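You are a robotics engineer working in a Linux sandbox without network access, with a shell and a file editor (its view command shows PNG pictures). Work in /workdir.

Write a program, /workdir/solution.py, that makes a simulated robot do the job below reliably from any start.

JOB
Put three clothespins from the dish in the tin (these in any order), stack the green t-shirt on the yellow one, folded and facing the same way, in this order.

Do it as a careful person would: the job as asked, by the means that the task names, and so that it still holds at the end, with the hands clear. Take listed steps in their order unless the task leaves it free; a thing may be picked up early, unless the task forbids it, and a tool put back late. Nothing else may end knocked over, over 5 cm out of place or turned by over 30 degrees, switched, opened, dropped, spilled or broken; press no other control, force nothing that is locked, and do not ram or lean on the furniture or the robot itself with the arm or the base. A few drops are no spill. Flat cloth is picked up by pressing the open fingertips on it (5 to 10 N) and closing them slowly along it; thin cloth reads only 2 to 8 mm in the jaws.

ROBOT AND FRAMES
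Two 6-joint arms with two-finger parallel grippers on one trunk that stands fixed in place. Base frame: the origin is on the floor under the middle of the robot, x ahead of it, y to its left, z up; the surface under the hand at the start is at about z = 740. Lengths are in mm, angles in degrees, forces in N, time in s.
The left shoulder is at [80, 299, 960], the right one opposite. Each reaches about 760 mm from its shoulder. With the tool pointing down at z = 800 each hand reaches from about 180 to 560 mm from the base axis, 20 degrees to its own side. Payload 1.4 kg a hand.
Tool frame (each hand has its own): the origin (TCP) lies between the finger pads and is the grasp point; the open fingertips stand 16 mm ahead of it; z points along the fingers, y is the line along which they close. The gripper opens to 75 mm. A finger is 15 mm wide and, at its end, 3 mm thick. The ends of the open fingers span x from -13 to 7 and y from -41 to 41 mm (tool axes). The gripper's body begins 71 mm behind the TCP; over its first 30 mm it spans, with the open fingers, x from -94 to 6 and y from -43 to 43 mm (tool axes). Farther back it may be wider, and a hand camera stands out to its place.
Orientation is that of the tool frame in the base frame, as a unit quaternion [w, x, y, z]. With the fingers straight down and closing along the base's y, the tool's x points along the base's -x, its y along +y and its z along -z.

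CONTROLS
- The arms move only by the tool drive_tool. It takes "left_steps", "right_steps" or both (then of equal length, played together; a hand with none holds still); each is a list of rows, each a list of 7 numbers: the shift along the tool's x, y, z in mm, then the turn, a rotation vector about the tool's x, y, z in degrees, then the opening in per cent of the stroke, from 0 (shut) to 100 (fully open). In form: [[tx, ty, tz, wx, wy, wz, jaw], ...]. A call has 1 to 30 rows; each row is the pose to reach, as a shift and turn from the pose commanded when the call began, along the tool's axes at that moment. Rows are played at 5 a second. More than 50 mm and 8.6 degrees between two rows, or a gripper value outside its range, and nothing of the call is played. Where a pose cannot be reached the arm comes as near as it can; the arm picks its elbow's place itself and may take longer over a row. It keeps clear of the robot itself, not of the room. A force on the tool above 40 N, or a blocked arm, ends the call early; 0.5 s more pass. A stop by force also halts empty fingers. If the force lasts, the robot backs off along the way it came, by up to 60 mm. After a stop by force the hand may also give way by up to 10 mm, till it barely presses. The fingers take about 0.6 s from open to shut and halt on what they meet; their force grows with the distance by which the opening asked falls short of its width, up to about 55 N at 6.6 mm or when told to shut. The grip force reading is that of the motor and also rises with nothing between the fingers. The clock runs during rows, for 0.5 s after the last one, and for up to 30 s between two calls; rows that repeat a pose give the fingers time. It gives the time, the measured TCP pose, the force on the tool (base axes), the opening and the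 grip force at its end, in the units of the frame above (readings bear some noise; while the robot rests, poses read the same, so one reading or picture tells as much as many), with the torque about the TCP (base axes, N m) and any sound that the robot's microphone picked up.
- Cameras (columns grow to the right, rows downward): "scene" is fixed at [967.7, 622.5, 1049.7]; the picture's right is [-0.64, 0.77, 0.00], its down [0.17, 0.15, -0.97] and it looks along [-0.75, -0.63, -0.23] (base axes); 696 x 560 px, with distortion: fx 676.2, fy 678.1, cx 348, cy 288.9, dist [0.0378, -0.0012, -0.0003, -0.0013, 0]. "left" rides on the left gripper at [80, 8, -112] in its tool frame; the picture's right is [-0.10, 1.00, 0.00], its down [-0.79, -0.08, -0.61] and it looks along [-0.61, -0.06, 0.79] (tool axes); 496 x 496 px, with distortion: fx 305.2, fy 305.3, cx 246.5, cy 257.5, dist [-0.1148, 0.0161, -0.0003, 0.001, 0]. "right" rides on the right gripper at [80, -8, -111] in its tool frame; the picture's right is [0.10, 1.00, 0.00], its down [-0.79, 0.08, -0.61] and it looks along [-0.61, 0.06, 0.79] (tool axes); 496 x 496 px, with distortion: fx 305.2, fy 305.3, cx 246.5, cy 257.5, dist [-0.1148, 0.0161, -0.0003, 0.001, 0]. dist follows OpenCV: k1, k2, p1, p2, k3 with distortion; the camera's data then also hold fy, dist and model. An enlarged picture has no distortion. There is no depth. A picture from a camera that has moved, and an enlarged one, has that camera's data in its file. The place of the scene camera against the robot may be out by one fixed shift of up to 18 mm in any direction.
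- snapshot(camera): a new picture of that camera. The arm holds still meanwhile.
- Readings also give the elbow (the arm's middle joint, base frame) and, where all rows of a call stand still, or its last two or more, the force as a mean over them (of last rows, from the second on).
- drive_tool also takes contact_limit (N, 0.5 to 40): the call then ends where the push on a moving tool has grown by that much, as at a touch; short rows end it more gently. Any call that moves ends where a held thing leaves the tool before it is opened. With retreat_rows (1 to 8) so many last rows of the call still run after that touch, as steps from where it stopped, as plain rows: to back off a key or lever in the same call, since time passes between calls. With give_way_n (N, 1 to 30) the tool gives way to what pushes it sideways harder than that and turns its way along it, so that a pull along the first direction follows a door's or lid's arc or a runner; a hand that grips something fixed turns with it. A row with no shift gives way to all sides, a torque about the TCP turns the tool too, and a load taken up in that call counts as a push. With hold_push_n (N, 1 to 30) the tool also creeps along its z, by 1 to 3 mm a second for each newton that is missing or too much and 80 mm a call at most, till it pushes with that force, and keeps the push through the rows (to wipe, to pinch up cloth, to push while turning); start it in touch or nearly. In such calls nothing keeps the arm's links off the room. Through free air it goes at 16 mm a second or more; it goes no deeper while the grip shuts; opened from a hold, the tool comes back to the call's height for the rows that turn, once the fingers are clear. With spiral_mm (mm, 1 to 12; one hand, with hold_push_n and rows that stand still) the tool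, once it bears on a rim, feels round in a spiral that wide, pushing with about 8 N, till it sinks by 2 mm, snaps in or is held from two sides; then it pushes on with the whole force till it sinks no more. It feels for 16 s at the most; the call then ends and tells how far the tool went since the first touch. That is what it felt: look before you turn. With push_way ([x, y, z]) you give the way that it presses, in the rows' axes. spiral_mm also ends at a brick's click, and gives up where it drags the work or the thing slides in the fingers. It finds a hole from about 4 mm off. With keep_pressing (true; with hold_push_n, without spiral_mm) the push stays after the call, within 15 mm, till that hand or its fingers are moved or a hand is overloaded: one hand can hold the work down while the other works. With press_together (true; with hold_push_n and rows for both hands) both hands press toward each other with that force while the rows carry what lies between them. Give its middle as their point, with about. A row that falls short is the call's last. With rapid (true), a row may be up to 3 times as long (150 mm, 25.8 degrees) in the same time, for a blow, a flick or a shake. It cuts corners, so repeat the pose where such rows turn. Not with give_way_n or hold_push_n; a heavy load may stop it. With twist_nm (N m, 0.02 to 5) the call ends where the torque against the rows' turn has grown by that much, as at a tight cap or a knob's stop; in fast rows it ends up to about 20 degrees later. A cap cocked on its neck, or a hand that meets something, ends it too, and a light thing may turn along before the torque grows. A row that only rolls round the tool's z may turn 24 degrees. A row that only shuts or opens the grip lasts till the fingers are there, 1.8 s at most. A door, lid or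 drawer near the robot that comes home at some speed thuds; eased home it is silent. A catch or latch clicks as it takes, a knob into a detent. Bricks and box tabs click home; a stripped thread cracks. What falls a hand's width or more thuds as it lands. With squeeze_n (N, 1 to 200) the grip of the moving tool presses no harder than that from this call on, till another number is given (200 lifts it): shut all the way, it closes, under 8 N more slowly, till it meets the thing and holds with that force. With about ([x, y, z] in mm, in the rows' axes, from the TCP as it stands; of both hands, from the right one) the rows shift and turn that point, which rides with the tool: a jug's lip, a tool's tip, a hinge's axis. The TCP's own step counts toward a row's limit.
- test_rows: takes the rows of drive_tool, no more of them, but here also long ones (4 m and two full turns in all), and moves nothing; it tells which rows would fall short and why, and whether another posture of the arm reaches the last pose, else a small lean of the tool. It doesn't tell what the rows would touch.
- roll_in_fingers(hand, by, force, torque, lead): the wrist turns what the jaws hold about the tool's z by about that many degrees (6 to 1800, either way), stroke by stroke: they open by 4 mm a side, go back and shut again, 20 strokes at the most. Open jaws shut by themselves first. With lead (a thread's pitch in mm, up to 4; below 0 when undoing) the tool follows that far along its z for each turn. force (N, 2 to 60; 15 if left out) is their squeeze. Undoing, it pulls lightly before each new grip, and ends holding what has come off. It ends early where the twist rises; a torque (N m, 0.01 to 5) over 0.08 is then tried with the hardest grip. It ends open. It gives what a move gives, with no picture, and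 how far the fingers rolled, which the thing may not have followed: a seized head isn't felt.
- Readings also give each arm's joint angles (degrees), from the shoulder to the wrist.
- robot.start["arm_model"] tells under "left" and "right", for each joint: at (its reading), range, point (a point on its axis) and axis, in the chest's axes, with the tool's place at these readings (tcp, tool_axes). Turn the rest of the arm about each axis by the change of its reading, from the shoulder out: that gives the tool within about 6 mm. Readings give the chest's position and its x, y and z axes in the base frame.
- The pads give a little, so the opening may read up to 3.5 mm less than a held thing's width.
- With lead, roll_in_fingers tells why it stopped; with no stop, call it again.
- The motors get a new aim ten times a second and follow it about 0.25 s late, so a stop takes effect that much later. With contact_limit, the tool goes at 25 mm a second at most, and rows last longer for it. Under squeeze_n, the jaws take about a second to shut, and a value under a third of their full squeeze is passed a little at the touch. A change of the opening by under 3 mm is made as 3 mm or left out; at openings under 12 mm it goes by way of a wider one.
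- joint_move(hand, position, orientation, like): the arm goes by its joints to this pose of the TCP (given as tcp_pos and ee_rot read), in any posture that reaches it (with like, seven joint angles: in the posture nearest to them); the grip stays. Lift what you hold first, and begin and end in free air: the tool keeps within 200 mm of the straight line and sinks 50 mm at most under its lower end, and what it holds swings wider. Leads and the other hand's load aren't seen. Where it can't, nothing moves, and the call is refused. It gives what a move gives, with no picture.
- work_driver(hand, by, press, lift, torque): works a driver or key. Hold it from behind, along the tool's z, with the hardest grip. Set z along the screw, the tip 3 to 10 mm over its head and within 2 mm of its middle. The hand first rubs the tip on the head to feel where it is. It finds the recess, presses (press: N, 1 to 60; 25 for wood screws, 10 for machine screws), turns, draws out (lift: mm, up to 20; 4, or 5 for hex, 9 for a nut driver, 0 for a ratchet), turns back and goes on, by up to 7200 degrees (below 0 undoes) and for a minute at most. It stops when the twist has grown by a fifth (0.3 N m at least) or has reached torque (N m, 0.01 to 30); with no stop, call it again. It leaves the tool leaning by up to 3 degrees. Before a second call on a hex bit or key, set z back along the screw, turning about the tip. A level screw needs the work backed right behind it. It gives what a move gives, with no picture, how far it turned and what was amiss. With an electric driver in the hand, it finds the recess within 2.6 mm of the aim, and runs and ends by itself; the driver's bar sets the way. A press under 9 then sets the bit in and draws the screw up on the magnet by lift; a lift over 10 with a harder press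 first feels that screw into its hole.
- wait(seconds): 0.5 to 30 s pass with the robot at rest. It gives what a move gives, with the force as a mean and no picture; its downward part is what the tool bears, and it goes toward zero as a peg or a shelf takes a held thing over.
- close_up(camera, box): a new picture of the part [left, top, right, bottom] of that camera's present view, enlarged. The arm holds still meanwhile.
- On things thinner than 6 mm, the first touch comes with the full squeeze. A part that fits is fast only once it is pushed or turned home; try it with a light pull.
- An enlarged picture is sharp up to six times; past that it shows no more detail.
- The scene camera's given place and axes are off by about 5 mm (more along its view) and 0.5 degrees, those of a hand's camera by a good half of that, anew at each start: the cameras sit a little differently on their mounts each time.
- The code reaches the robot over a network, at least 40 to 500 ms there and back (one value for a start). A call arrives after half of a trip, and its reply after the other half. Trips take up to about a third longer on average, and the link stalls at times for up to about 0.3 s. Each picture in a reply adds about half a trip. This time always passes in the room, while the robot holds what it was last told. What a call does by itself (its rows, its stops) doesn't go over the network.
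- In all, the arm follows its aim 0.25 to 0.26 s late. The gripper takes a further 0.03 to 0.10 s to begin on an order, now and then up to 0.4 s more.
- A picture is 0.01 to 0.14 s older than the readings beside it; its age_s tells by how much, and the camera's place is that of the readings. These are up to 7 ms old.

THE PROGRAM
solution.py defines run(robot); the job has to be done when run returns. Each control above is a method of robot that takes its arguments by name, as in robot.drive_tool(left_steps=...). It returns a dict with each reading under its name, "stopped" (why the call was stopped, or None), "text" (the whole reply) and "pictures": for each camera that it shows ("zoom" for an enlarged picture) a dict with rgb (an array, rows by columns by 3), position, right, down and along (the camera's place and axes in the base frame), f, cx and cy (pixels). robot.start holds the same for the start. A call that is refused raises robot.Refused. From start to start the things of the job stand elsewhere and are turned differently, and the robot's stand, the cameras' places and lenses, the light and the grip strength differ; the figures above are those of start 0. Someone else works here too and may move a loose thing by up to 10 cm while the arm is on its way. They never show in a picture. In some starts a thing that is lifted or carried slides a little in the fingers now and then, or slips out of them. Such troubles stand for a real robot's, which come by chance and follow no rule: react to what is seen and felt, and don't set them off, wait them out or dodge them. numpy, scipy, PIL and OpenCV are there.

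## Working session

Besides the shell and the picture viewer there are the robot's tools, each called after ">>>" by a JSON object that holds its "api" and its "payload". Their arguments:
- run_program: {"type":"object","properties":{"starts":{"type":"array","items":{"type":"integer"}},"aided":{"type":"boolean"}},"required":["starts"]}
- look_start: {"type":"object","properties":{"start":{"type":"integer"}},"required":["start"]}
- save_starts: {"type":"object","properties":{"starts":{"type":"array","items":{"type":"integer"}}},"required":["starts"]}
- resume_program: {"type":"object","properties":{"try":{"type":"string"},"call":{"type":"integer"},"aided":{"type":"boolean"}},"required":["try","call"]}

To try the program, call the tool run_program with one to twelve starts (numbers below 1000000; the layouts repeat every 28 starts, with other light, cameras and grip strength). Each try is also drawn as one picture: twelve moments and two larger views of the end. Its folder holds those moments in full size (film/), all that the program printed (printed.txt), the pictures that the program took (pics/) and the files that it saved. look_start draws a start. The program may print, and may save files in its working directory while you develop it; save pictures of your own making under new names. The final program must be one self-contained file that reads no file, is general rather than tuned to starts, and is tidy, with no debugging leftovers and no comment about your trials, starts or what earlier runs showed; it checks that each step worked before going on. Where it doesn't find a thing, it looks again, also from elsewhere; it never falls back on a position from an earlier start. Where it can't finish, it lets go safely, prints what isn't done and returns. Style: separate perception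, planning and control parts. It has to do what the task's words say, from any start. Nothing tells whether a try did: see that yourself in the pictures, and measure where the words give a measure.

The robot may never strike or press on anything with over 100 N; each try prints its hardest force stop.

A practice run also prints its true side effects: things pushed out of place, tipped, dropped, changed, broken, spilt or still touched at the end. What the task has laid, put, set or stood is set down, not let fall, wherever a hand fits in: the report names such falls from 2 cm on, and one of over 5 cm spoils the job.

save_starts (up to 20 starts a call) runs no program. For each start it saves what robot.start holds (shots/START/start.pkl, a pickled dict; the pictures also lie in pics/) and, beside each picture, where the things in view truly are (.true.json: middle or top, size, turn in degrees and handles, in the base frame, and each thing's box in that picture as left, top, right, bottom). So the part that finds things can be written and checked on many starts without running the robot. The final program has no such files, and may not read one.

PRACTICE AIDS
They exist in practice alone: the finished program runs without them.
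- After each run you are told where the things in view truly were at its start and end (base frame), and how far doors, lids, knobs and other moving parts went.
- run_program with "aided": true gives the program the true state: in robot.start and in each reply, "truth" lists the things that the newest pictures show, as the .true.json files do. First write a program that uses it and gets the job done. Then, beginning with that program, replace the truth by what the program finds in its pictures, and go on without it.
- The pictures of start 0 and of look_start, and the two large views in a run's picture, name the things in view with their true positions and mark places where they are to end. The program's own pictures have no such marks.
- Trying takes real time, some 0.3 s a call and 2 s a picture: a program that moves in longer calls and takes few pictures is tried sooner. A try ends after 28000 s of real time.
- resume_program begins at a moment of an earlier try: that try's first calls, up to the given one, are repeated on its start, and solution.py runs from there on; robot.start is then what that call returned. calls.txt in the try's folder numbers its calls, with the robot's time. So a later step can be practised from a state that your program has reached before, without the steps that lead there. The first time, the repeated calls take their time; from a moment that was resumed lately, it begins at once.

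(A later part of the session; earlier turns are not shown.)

View /workdir/v/a.jpg

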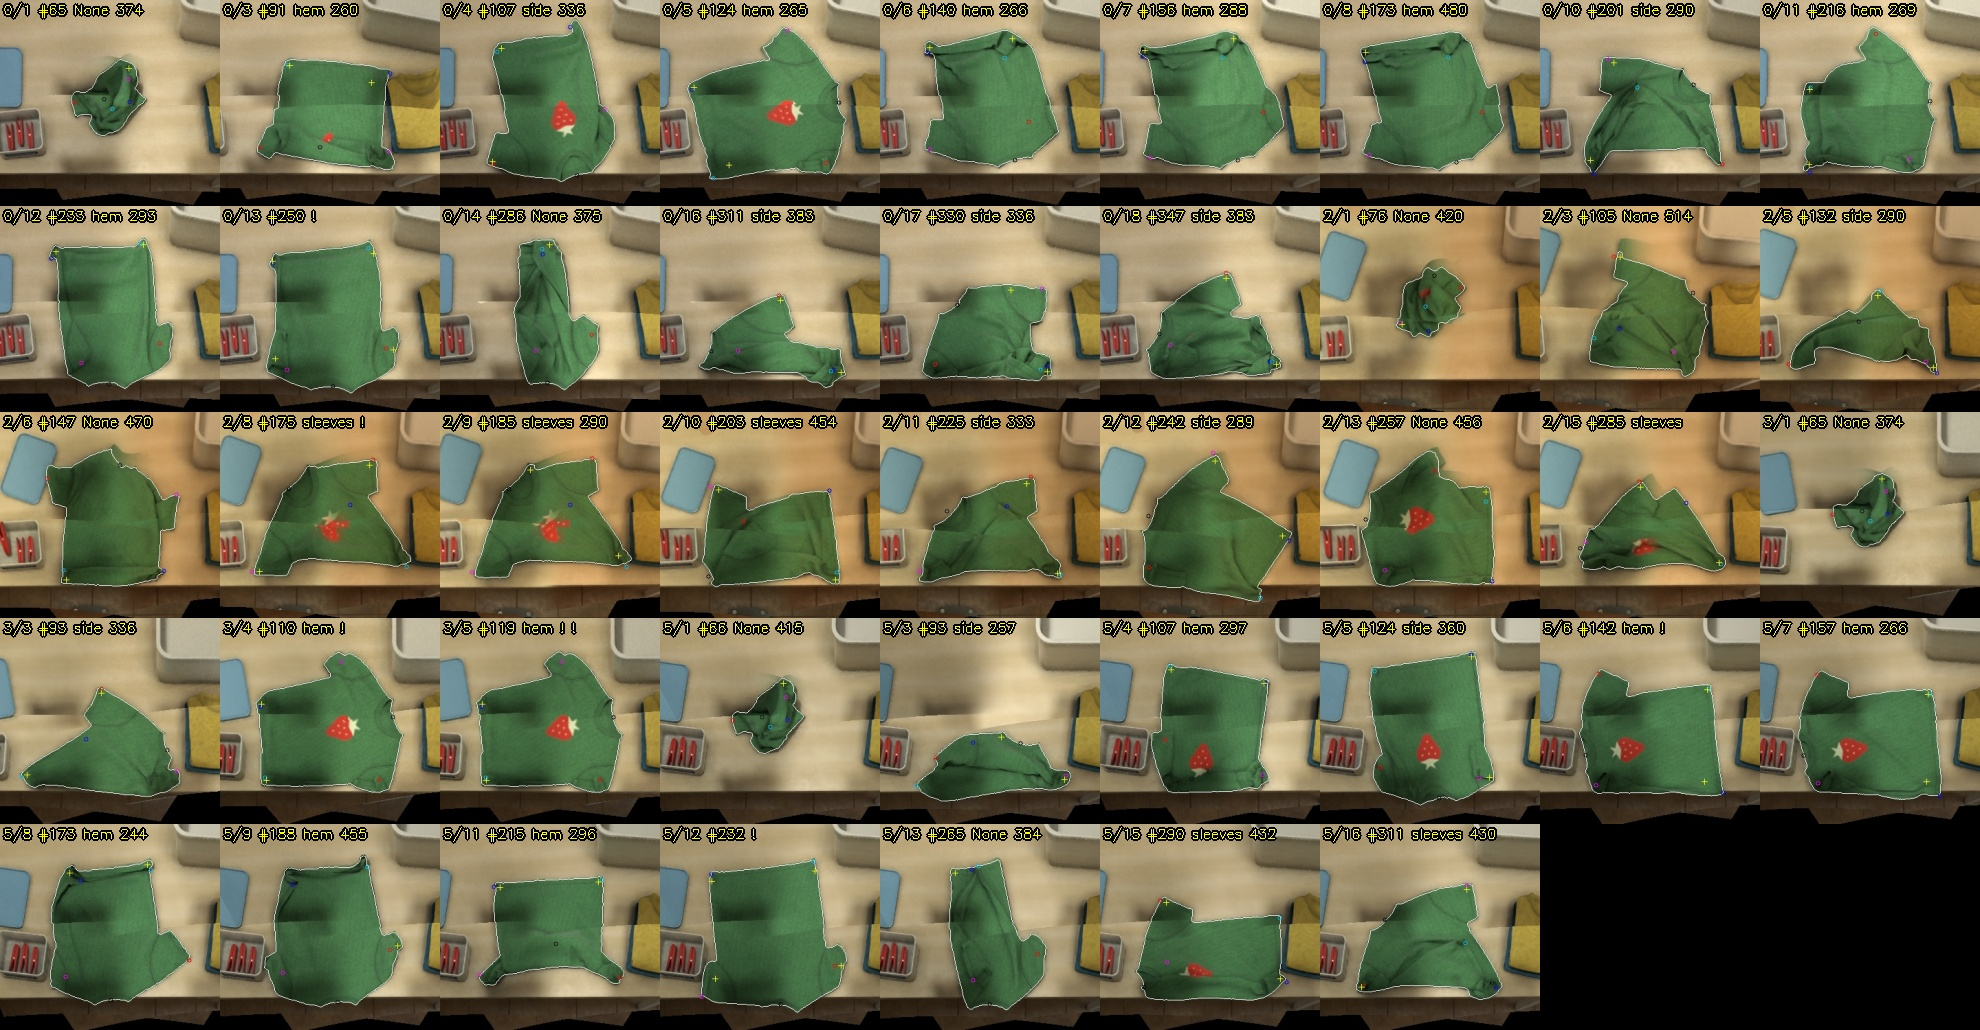

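View /workdir/v/b.jpg

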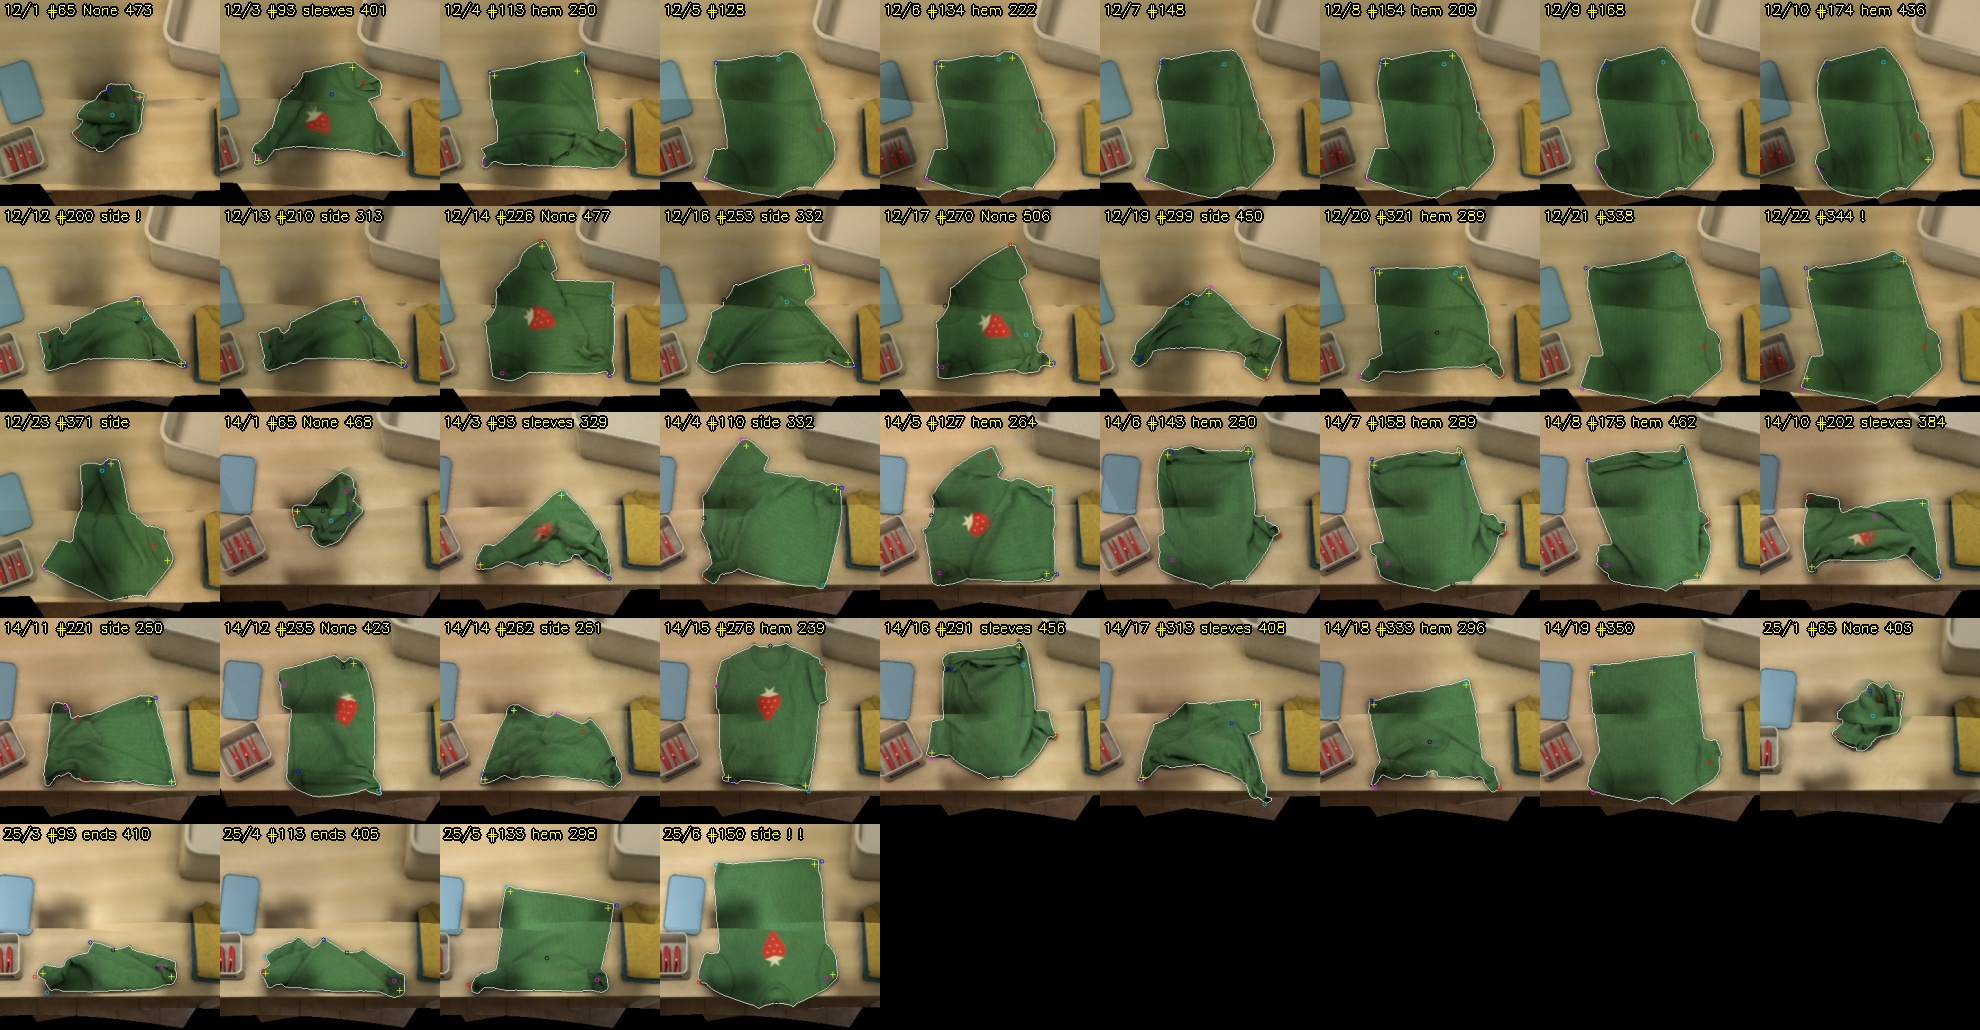

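```bash
cd /workdir; f(){ echo "== $1"; grep -B$2 -m${3:-9} '^PRINT Trying\|^PRINT Not' runs/022_start$1/log.txt | grep -v '^FIT\|^FLAT\|^LOOK\|^PINS\|^ ' | sed -e 's/real=[0-9]* //; s/; the commanded.*//; s/(the readings.*//' | cut -c1-190; }; f 3 6; f 25 7; f 0 8; f 5 8;  f 2 5; f 12 5; f 23 5 2; grep -h '^CAL' -A1 runs/022_start{2,23,12}/log.txt | cut -c1-330
```

```text
== 3
HOLD hem
PINCH left [528.5 157. ] 33
PINCH right [307.1 142.8] 33
#111 t=171.5 spread/pinch r10 L [525. 152. 847.] w39.9 F12 R [313. 117. 842.] w39.6 F9 stopped in row 10 (left hand): the arm was blocked (arm near the other arm)
PRINT Trying again: a move was stopped: stopped in row 10 (left hand): the arm was blocked (arm near the other arm)
--
HOLD hem
PINCH left [528.5 157. ] 33
PINCH right [307.1 144.8] 33
#120 t=182.1 spread/pinch r10 L [527. 154. 847.] w39.9 F2 R [312. 123. 845.] w39.6 F3 
PRINT Trying again: a move was stopped: left hand out of reach, approached as far as the arm can.
#121 t=183.4 do/put_down r4 L [526. 154. 956.] w39.9 F4 
#122 t=184.8 do/put_down r4 R [300. 104. 921.] w39.6 F10 
PRINT Not done: a move was stopped: right hand out of reach, approached as far as the arm can.
== 25
HOLD side
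PINCH right [ 662.7 -126.7] 36
PINCH left [ 341.5 -181. ] 42
#151 t=222.5 spread/pinch r10 L [ 341. -157.  842.] w40.0 F2 R [ 644. -131.  841.] w39.6 F8 
PRINT Trying again: a move was stopped: left hand out of reach, approached as far as the arm can.
#152 t=223.9 do/put_down r4 R [ 645. -130.  955.] w39.6 F3 
#153 t=225.1 do/put_down r4 L [ 341. -159.  898.] w40.0 F1 
PRINT Not done: a move was stopped: left hand out of reach, approached as far as the arm can.
== 0
PINCH right [ 361.8 -220.6] 0
#272 t=451.4 pinch/make_room r9 L [ 300.  385. 1000.] w75.0 F4 
#273 t=453.6 fold_in/pinch r8 R [ 359. -222.  803.] w36.0 F3 
#274 t=454.8 pinch/press_and_close r3 R [ 358. -222.  755.] w36.0 F9 
#275 t=456.6 press_and_close/shut r6 R [ 358. -221.  762.] w0.0 F2 
#276 t=457.6 fold_in/pinch r2 R [ 359. -222.  802.] w36.0 F3 
#277 t=459.0 pinch/press_and_close r4 R [ 358. -222.  754.] w36.0 F17 
#278 t=460.8 press_and_close/shut r6 R [ 357. -223.  757.] w0.0 F4 
PRINT Trying again: a pinch caught no cloth.
== 5
PINCH right [ 570.7 -216.7] 18
PINCH left [ 302.7 -209.6] 241
#143 t=254.6 spread/pinch r10 L [ 296. -199.  802.] w40.0 F7 R [ 565. -217.  803.] w40.0 F5 
#144 t=255.9 pinch/press_and_close r3 L [ 299. -206.  761.] w40.0 F8 R [ 585. -219.  767.] w40.0 F16 
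#145 t=257.9 press_and_close/shut r6 L [ 296. -201.  767.] w3.0 F2 R [ 564. -219.  770.] w0.0 F1 
#146 t=259.2 spread/pinch r2 R [ 565. -218.  801.] w40.0 F9 
#147 t=260.8 pinch/press_and_close r4 R [ 582. -218.  758.] w40.0 F12 
#148 t=262.8 press_and_close/shut r6 R [ 567. -217.  760.] w0.0 F5 
PRINT Trying again: a pinch caught no cloth.
--
PINCH right [ 366.8 -232.1] 0
#251 t=456.9 pinch/make_room r10 L [ 295.  382. 1000.] w75.0 F4 
#252 t=459.3 fold_in/pinch r8 R [ 368. -230.  804.] w36.0 F2 
#253 t=460.6 pinch/press_and_close r3 R [ 366. -230.  755.] w36.0 F9 
#254 t=462.6 press_and_close/shut r6 R [ 366. -231.  762.] w0.0 F3 
#255 t=463.7 fold_in/pinch r2 R [ 366. -233.  800.] w36.0 F2 
#256 t=465.3 pinch/press_and_close r4 R [ 366. -233.  754.] w36.0 F21 
#257 t=467.4 press_and_close/shut r6 R [ 367. -232.  757.] w0.0 F2 
PRINT Trying again: a pinch caught no cloth.
== 2
#48 t=102.6 run/do r6 L [376. 243. 862.] w25.8 F4 
#49 t=104.6 view_over/view_from r5 L [536. 258. 967.] w75.0 F9 
#51 t=109.3 do/aim_at r15 L [655. 230. 862.] w75.0 F7 
PRINT Trying again: a clothespin is not where it was.
--
HOLD sleeves
PINCH right [ 624.2 -151.2] 24
PINCH left [315.2 168.9] 12
#176 t=364.8 spread/pinch r7 L [316. 171. 806.] w39.8 F5 R [ 617. -154.  805.] w39.8 F11 
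#177 t=366.6 pinch/press_and_close r3 L [311. 171. 765.] w39.8 F13 R [ 620. -152.  762.] w39.8 F4 stopped in row 3 (left hand): the force on the tool passed its limit at 46 N 
PRINT Trying again: a move was stopped: stopped in row 3 (left hand): the force on the tool passed its limit at 46 N 
== 12
HOLD side
PINCH left [501.  -16.5] 15
PINCH right [ 321.3 -142.7] 41
#201 t=309.1 spread/pinch r10 L [498. -14. 805.] w40.2 F8 R [ 321. -145.  802.] w39.8 F2 
#202 t=310.5 pinch/press_and_close r3 L [498. -15. 759.] w40.2 F5 R [ 320. -146.  757.] w39.8 F3 stopped in row 3 (right hand): the force on the tool passed its limit at 40 N 
PRINT Trying again: a move was stopped: stopped in row 3 (right hand): the force on the tool passed its limit at 40 N 
--
#359 t=557.3 pinch/press_and_close r3 L [274. 267. 755.] w35.9 F29 
#360 t=558.2 press_and_close/shut r6 L [276. 267. 757.] w28.1 F10 stopped in row 2 (left hand): the force on the tool passed its limit at 40 N 
#361 t=559.6 press_and_close/shut r4 L [276. 266. 757.] w0.0 F9 
#362 t=560.6 fold_in/pinch r2 L [276. 267. 798.] w35.9 F2 
#363 t=562.6 pinch/press_and_close r4 L [273. 267. 757.] w35.9 F7 stopped in row 4 (left hand): the force on the tool passed its limit at 42 N 
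PRINT Trying again: a move was stopped: stopped in row 4 (left hand): the force on the tool passed its limit at 42 N 
== 23
HOLD sleeves
PINCH right [422.1 -39.4] 0
PINCH left [289.4 244.1] 0
#92 t=166.8 spread/pinch r8 L [290. 244. 804.] w39.9 F1 R [422. -38. 803.] w39.9 F6 
#93 t=168.8 pinch/press_and_close r3 L [285. 243. 763.] w40.3 F6 R [422. -38. 760.] w39.9 F2 stopped in row 3 (left hand): the force on the tool passed its limit at 45 N 
PRINT Trying again: a move was stopped: stopped in row 3 (left hand): the force on the tool passed its limit at 45 N 
--
HOLD side
PINCH right [461.  140.5] 27
PINCH left [285.5 203. ] 49
#200 t=361.1 spread/pinch r8 L [283. 209. 804.] w39.9 F2 R [456. 135. 804.] w39.9 F2 
#201 t=362.7 pinch/press_and_close r3 L [289. 201. 762.] w39.9 F1 R [459. 140. 765.] w39.9 F2 stopped in row 3 (left hand): the force on the tool passed its limit at 50 N 
PRINT Trying again: a move was stopped: stopped in row 3 (left hand): the force on the tool passed its limit at 50 N 
CAL {'left': array([-1.2,  7.5, -0.2, -1.2, -2.3, -5. ]), 'right': array([-1. ,  0.8, -3. , -2.7,  0.8, -4. ])} [ 273.8 1104.2    0.2] lane (np.float64(-263.0), np.float64(203.7098090207288)) {'clothespin': {'name': 'clothespin', 'centre': [513.0, 271.0, 752.0], 'size': [78.0, 18.0, 16.0], 'yaw': -110.0, 'tilt': 0, 'foot_top_z':
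#18 t=38.2 real=96 view_over/make_room r8 R [ 299. -430.  998.] w75.0 F4 
--
CAL {'left': array([ 1.1,  3.9, -2.5, -1.6,  0.7,  2. ]), 'right': array([ 0.3,  0.9, -2.9, -2.2, -0.7, -2.1])} [ 219.8 1053.7    0.5] lane (np.float64(-187.0), np.float64(380.3523434350966)) {'clothespin': {'name': 'clothespin', 'centre': [569.0, 380.0, 752.0], 'size': [78.0, 18.0, 16.0], 'yaw': -91.0, 'tilt': 0, 'foot_top_z': 
#18 t=32.5 real=90 view_over/make_room r7 R [ 300. -385. 1002.] w74.9 F4 
--
CAL {'left': array([-0.3, -2.4, -0.8, -1.3, -1.7, -0.7]), 'right': array([-0.5,  0.2, -0.2, -2.6,  0.3, -1.6])} [ 224.5 1055.    -0.3] lane (np.float64(-173.0), np.float64(294.78522108534526)) {'clothespin': {'name': 'clothespin', 'centre': [511.0, 393.0, 752.0], 'size': [78.0, 18.0, 16.0], 'yaw': -71.0, 'tilt': 0, 'foot_top_z':
#18 t=28.9 real=91 view_over/make_room r7 R [ 296. -381.  998.] w74.9 F2 
```

```bash
cd /workdir; ls; wc -l src/* exp/dev.py tools/*; cat src/00_head* src/10_geom*
```

```text
exp
pics
runs
shots
solution.py
src
start0
tools
v
    28 src/00_head.py
   156 src/10_geom.py
   285 src/20_view.py
   192 src/30_ground.py
   117 src/35_things.py
   215 src/40_plan.py
    75 src/50_control.py
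   263 src/55_skills.py
   299 src/60_job.py
   107 src/lib0.py
   127 exp/dev.py
    68 tools/ba.py
    42 tools/ba2.py
    16 tools/cal1.py
    28 tools/cal2.py
    22 tools/camerr.py
    21 tools/col.py
    78 tools/dry.py
     6 tools/ed.py
     3 tools/ev.sh
    20 tools/fake.py
    14 tools/folds.py
    19 tools/kin.py
    14 tools/lay.py
    34 tools/load.py
    18 tools/looks.py
     2 tools/mk.sh
    16 tools/mont.py
    18 tools/pol.py
    19 tools/scenes.py
    16 tools/seq.py
    10 tools/show.py
    10 tools/t1.py
    10 tools/t2.py
  2368 total
"""Puts three clothespins in the tin, then spreads, folds and stacks the green t-shirt.

Parts: geometry, perception, planning, control, and the job's steps.
Lengths are in mm and angles in degrees, in the robot's base frame.
"""
from collections import namedtuple

import cv2
import numpy as np
from scipy.ndimage import map_coordinates
from scipy.optimize import least_squares
from scipy.spatial.transform import Rotation

HANDS = ("left", "right")
OTHER = {"left": "right", "right": "left"}
SIDE = {"left": 1.0, "right": -1.0}
TABLE_Z = 740.0
TIP_AHEAD = 16.0        # fingertips ahead of the TCP
STROKE = 75.0           # widest opening of a gripper
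UP = np.array([0.0, 0.0, 1.0])

Step = namedtuple("Step", "point axes opening")


class Failure(Exception):
    """A step that could not be done."""


# ----------------------------------------------------------------------------
# Geometry
# ----------------------------------------------------------------------------

JOINT_LIMITS = np.array([[-145, 170], [-85, 115], [5, 172], [-86, 86], [5, 175], [-115, 115]])
UPPER_ARM, FOREARM, FOREARM_BEND = 264.0, 252.2, 13.76
WRIST, HAND_LENGTH, HAND_OFFSET = 74.0, 166.3, 44.0
LONGEST_REACH = 506.0   # shoulder to wrist
CAMERA = np.array([80.0, 0.0, -112.0])
TRUNK_FRONT, TRUNK_TOP = 197.0, 886.0   # a hand camera keeps ahead of the one or above the other


def turn(axis, angle):
    c, s = np.cos(np.radians(angle)), np.sin(np.radians(angle))
    if axis == "y":
        return np.array([[c, 0, s], [0, 1, 0], [-s, 0, c]])
    return np.array([[c, -s, 0], [s, c, 0], [0, 0, 1]])


def twist(vector):
    return cv2.Rodrigues(np.radians(np.asarray(vector, float)))[0]


def twist_between(axes, other):
    """The rotation vector, in the first axes, that turns them into the other."""
    return Rotation.from_matrix(axes.T @ other).as_rotvec(degrees=True)


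def unit(v):
    v = np.asarray(v, float)
    return v / max(np.linalg.norm(v), 1e-9)


def heading(angle):
    return np.array([np.cos(np.radians(angle)), np.sin(np.radians(angle))])


def angle_of(v):
    return float(np.degrees(np.arctan2(v[1], v[0])))


def normal_of(v):
    """The vector turned a quarter turn to the left."""
    return np.array([-v[1], v[0]])


def wrap(angle, period=360.0):
    return (angle + period / 2) % period - period / 2


def at_height(xy, z):
    return np.array([xy[0], xy[1], z], float)


class Box(namedtuple("Box", "middle yaw size top")):
    """A thing that stands on the table; its first side lies along yaw."""

    def axes(self):
        return np.array([heading(self.yaw), heading(self.yaw + 90)])

    def place(self, along, across):
        return self.middle + np.array([along, across]) @ self.axes()

    def local(self, points):
        return (np.asarray(points)[..., :2] - self.middle) @ self.axes().T

    def corners(self):
        return self.middle + np.array([[1, 1], [-1, 1], [-1, -1], [1, -1]]) * self.size / 2 @ self.axes()

    def distance(self, points):
        return np.linalg.norm(np.maximum(np.abs(self.local(points)) - np.array(self.size) / 2, 0), axis=-1)


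def arm_base(hand):
    return np.array([60.0, 300.0 * SIDE[hand]])


def bearing(hand, point):
    return angle_of(np.asarray(point)[:2] - arm_base(hand))


def tool_axes(toward, lean=0.0, yaw=None):
    """Fingers down, leaning toward one direction; the camera looks toward yaw."""
    roll = 0.0 if yaw is None else toward - yaw
    return turn("z", toward) @ turn("y", -lean) @ np.diag([-1.0, 1.0, -1.0]) @ turn("z", roll)


def joint_angles(hand, point, axes):
    """The six joint angles of a tool pose, or None beyond the arm's reach."""
    wrist = point - HAND_LENGTH * axes[:, 2] - HAND_OFFSET * axes[:, 0]
    offset = wrist[:2] - arm_base(hand)
    swing = angle_of(offset)
    local = turn("z", -swing) @ axes
    yaw = np.degrees(np.arcsin(np.clip(local[1, 2], -1, 1)))
    pitch = np.degrees(np.arctan2(-local[2, 2], local[0, 2]))
    out, up = np.array([np.linalg.norm(offset) - 20, wrist[2] - 960]) - WRIST * heading(-pitch)
    span = np.hypot(out, up)
    if not 60 < span < LONGEST_REACH:
        return None
    bend = np.arccos((span ** 2 - UPPER_ARM ** 2 - FOREARM ** 2) / (2 * UPPER_ARM * FOREARM))
    shoulder = np.degrees(np.arctan2(out, up) - np.arctan2(
        FOREARM * np.sin(bend), UPPER_ARM + FOREARM * np.cos(bend)))
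    elbow = np.degrees(bend) + FOREARM_BEND
    rest = (turn("y", pitch) @ turn("z", yaw)).T @ local
    roll = np.degrees(np.arctan2(rest[2, 1], rest[1, 1]))
    side = SIDE[hand]
    return np.array([-side * swing, shoulder, elbow, pitch - shoulder - elbow + 90,
                     90 + side * yaw, -side * roll])


def arm_points(hand, step):
    """Points along an arm that reaches a step, from its shoulder to its hand camera."""
    swing, shoulder, elbow = joint_angles(hand, step.point, step.axes)[:3]
    out = np.append(heading(-SIDE[hand] * swing), 0.0)
    joints = [at_height(arm_base(hand), 960) + 20 * out]
    for length, angle in ((UPPER_ARM, shoulder), (FOREARM, shoulder + elbow - FOREARM_BEND)):
        joints.append(joints[-1] + length * heading(angle) @ [UP, out])
    joints += [step.point + step.axes @ part for part in ((-HAND_OFFSET, 0, -HAND_LENGTH), (-HAND_OFFSET, 0, -100), CAMERA)]
    return np.concatenate([np.linspace(a, b, 5) for a, b in zip(joints, joints[1:])])


def reachable(hand, point, axes, margin=0.0):
    camera = point + axes @ CAMERA
    if camera[0] < TRUNK_FRONT + margin and camera[2] < TRUNK_TOP + margin:
        return False
    q = joint_angles(hand, point, axes)
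    return q is not None and bool(np.all((q > JOINT_LIMITS[:, 0] + margin)
                                         & (q < JOINT_LIMITS[:, 1] - margin)))


def within_reach(hand, point, axes):
    """The tool axes, leaned and rolled just enough for the arm to reach the point."""
    toward = turn("z", bearing(hand, point))
    for lean in sorted(range(-60, 126, 2), key=lambda lean: max(lean, -4 * lean)):
        leaned = toward @ turn("y", -lean) @ toward.T @ axes
        q = joint_angles(hand, point, leaned)
        if q is not None:
            excess = q[-1] - np.clip(q[-1], *(JOINT_LIMITS[-1] + [1, -1]))
            leaned = leaned @ turn("z", SIDE[hand] * excess)
            if reachable(hand, point, leaned):
                return leaned
    raise Failure(f"the {hand} arm does not reach {np.round(point)}")


def tilt_and_roll(hand, start, goal):
    """The tilt about x and y, then the roll, from one step to another, the way round that the wrist can go."""
    local = start.axes.T @ goal.axes
    tilt = unit(np.cross(UP, local[:, 2])) * np.degrees(np.arccos(np.clip(local[2, 2], -1, 1)))
    roll = angle_of((twist(tilt).T @ local)[:, 0])
    joints = [joint_angles(hand, step.point, step.axes) for step in (start, goal)]
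    if all(q is not None for q in joints):
        by_wrist = SIDE[hand] * (joints[0][-1] - joints[1][-1])
        roll = by_wrist + wrap(roll - by_wrist)
    return tilt + roll * UP
```

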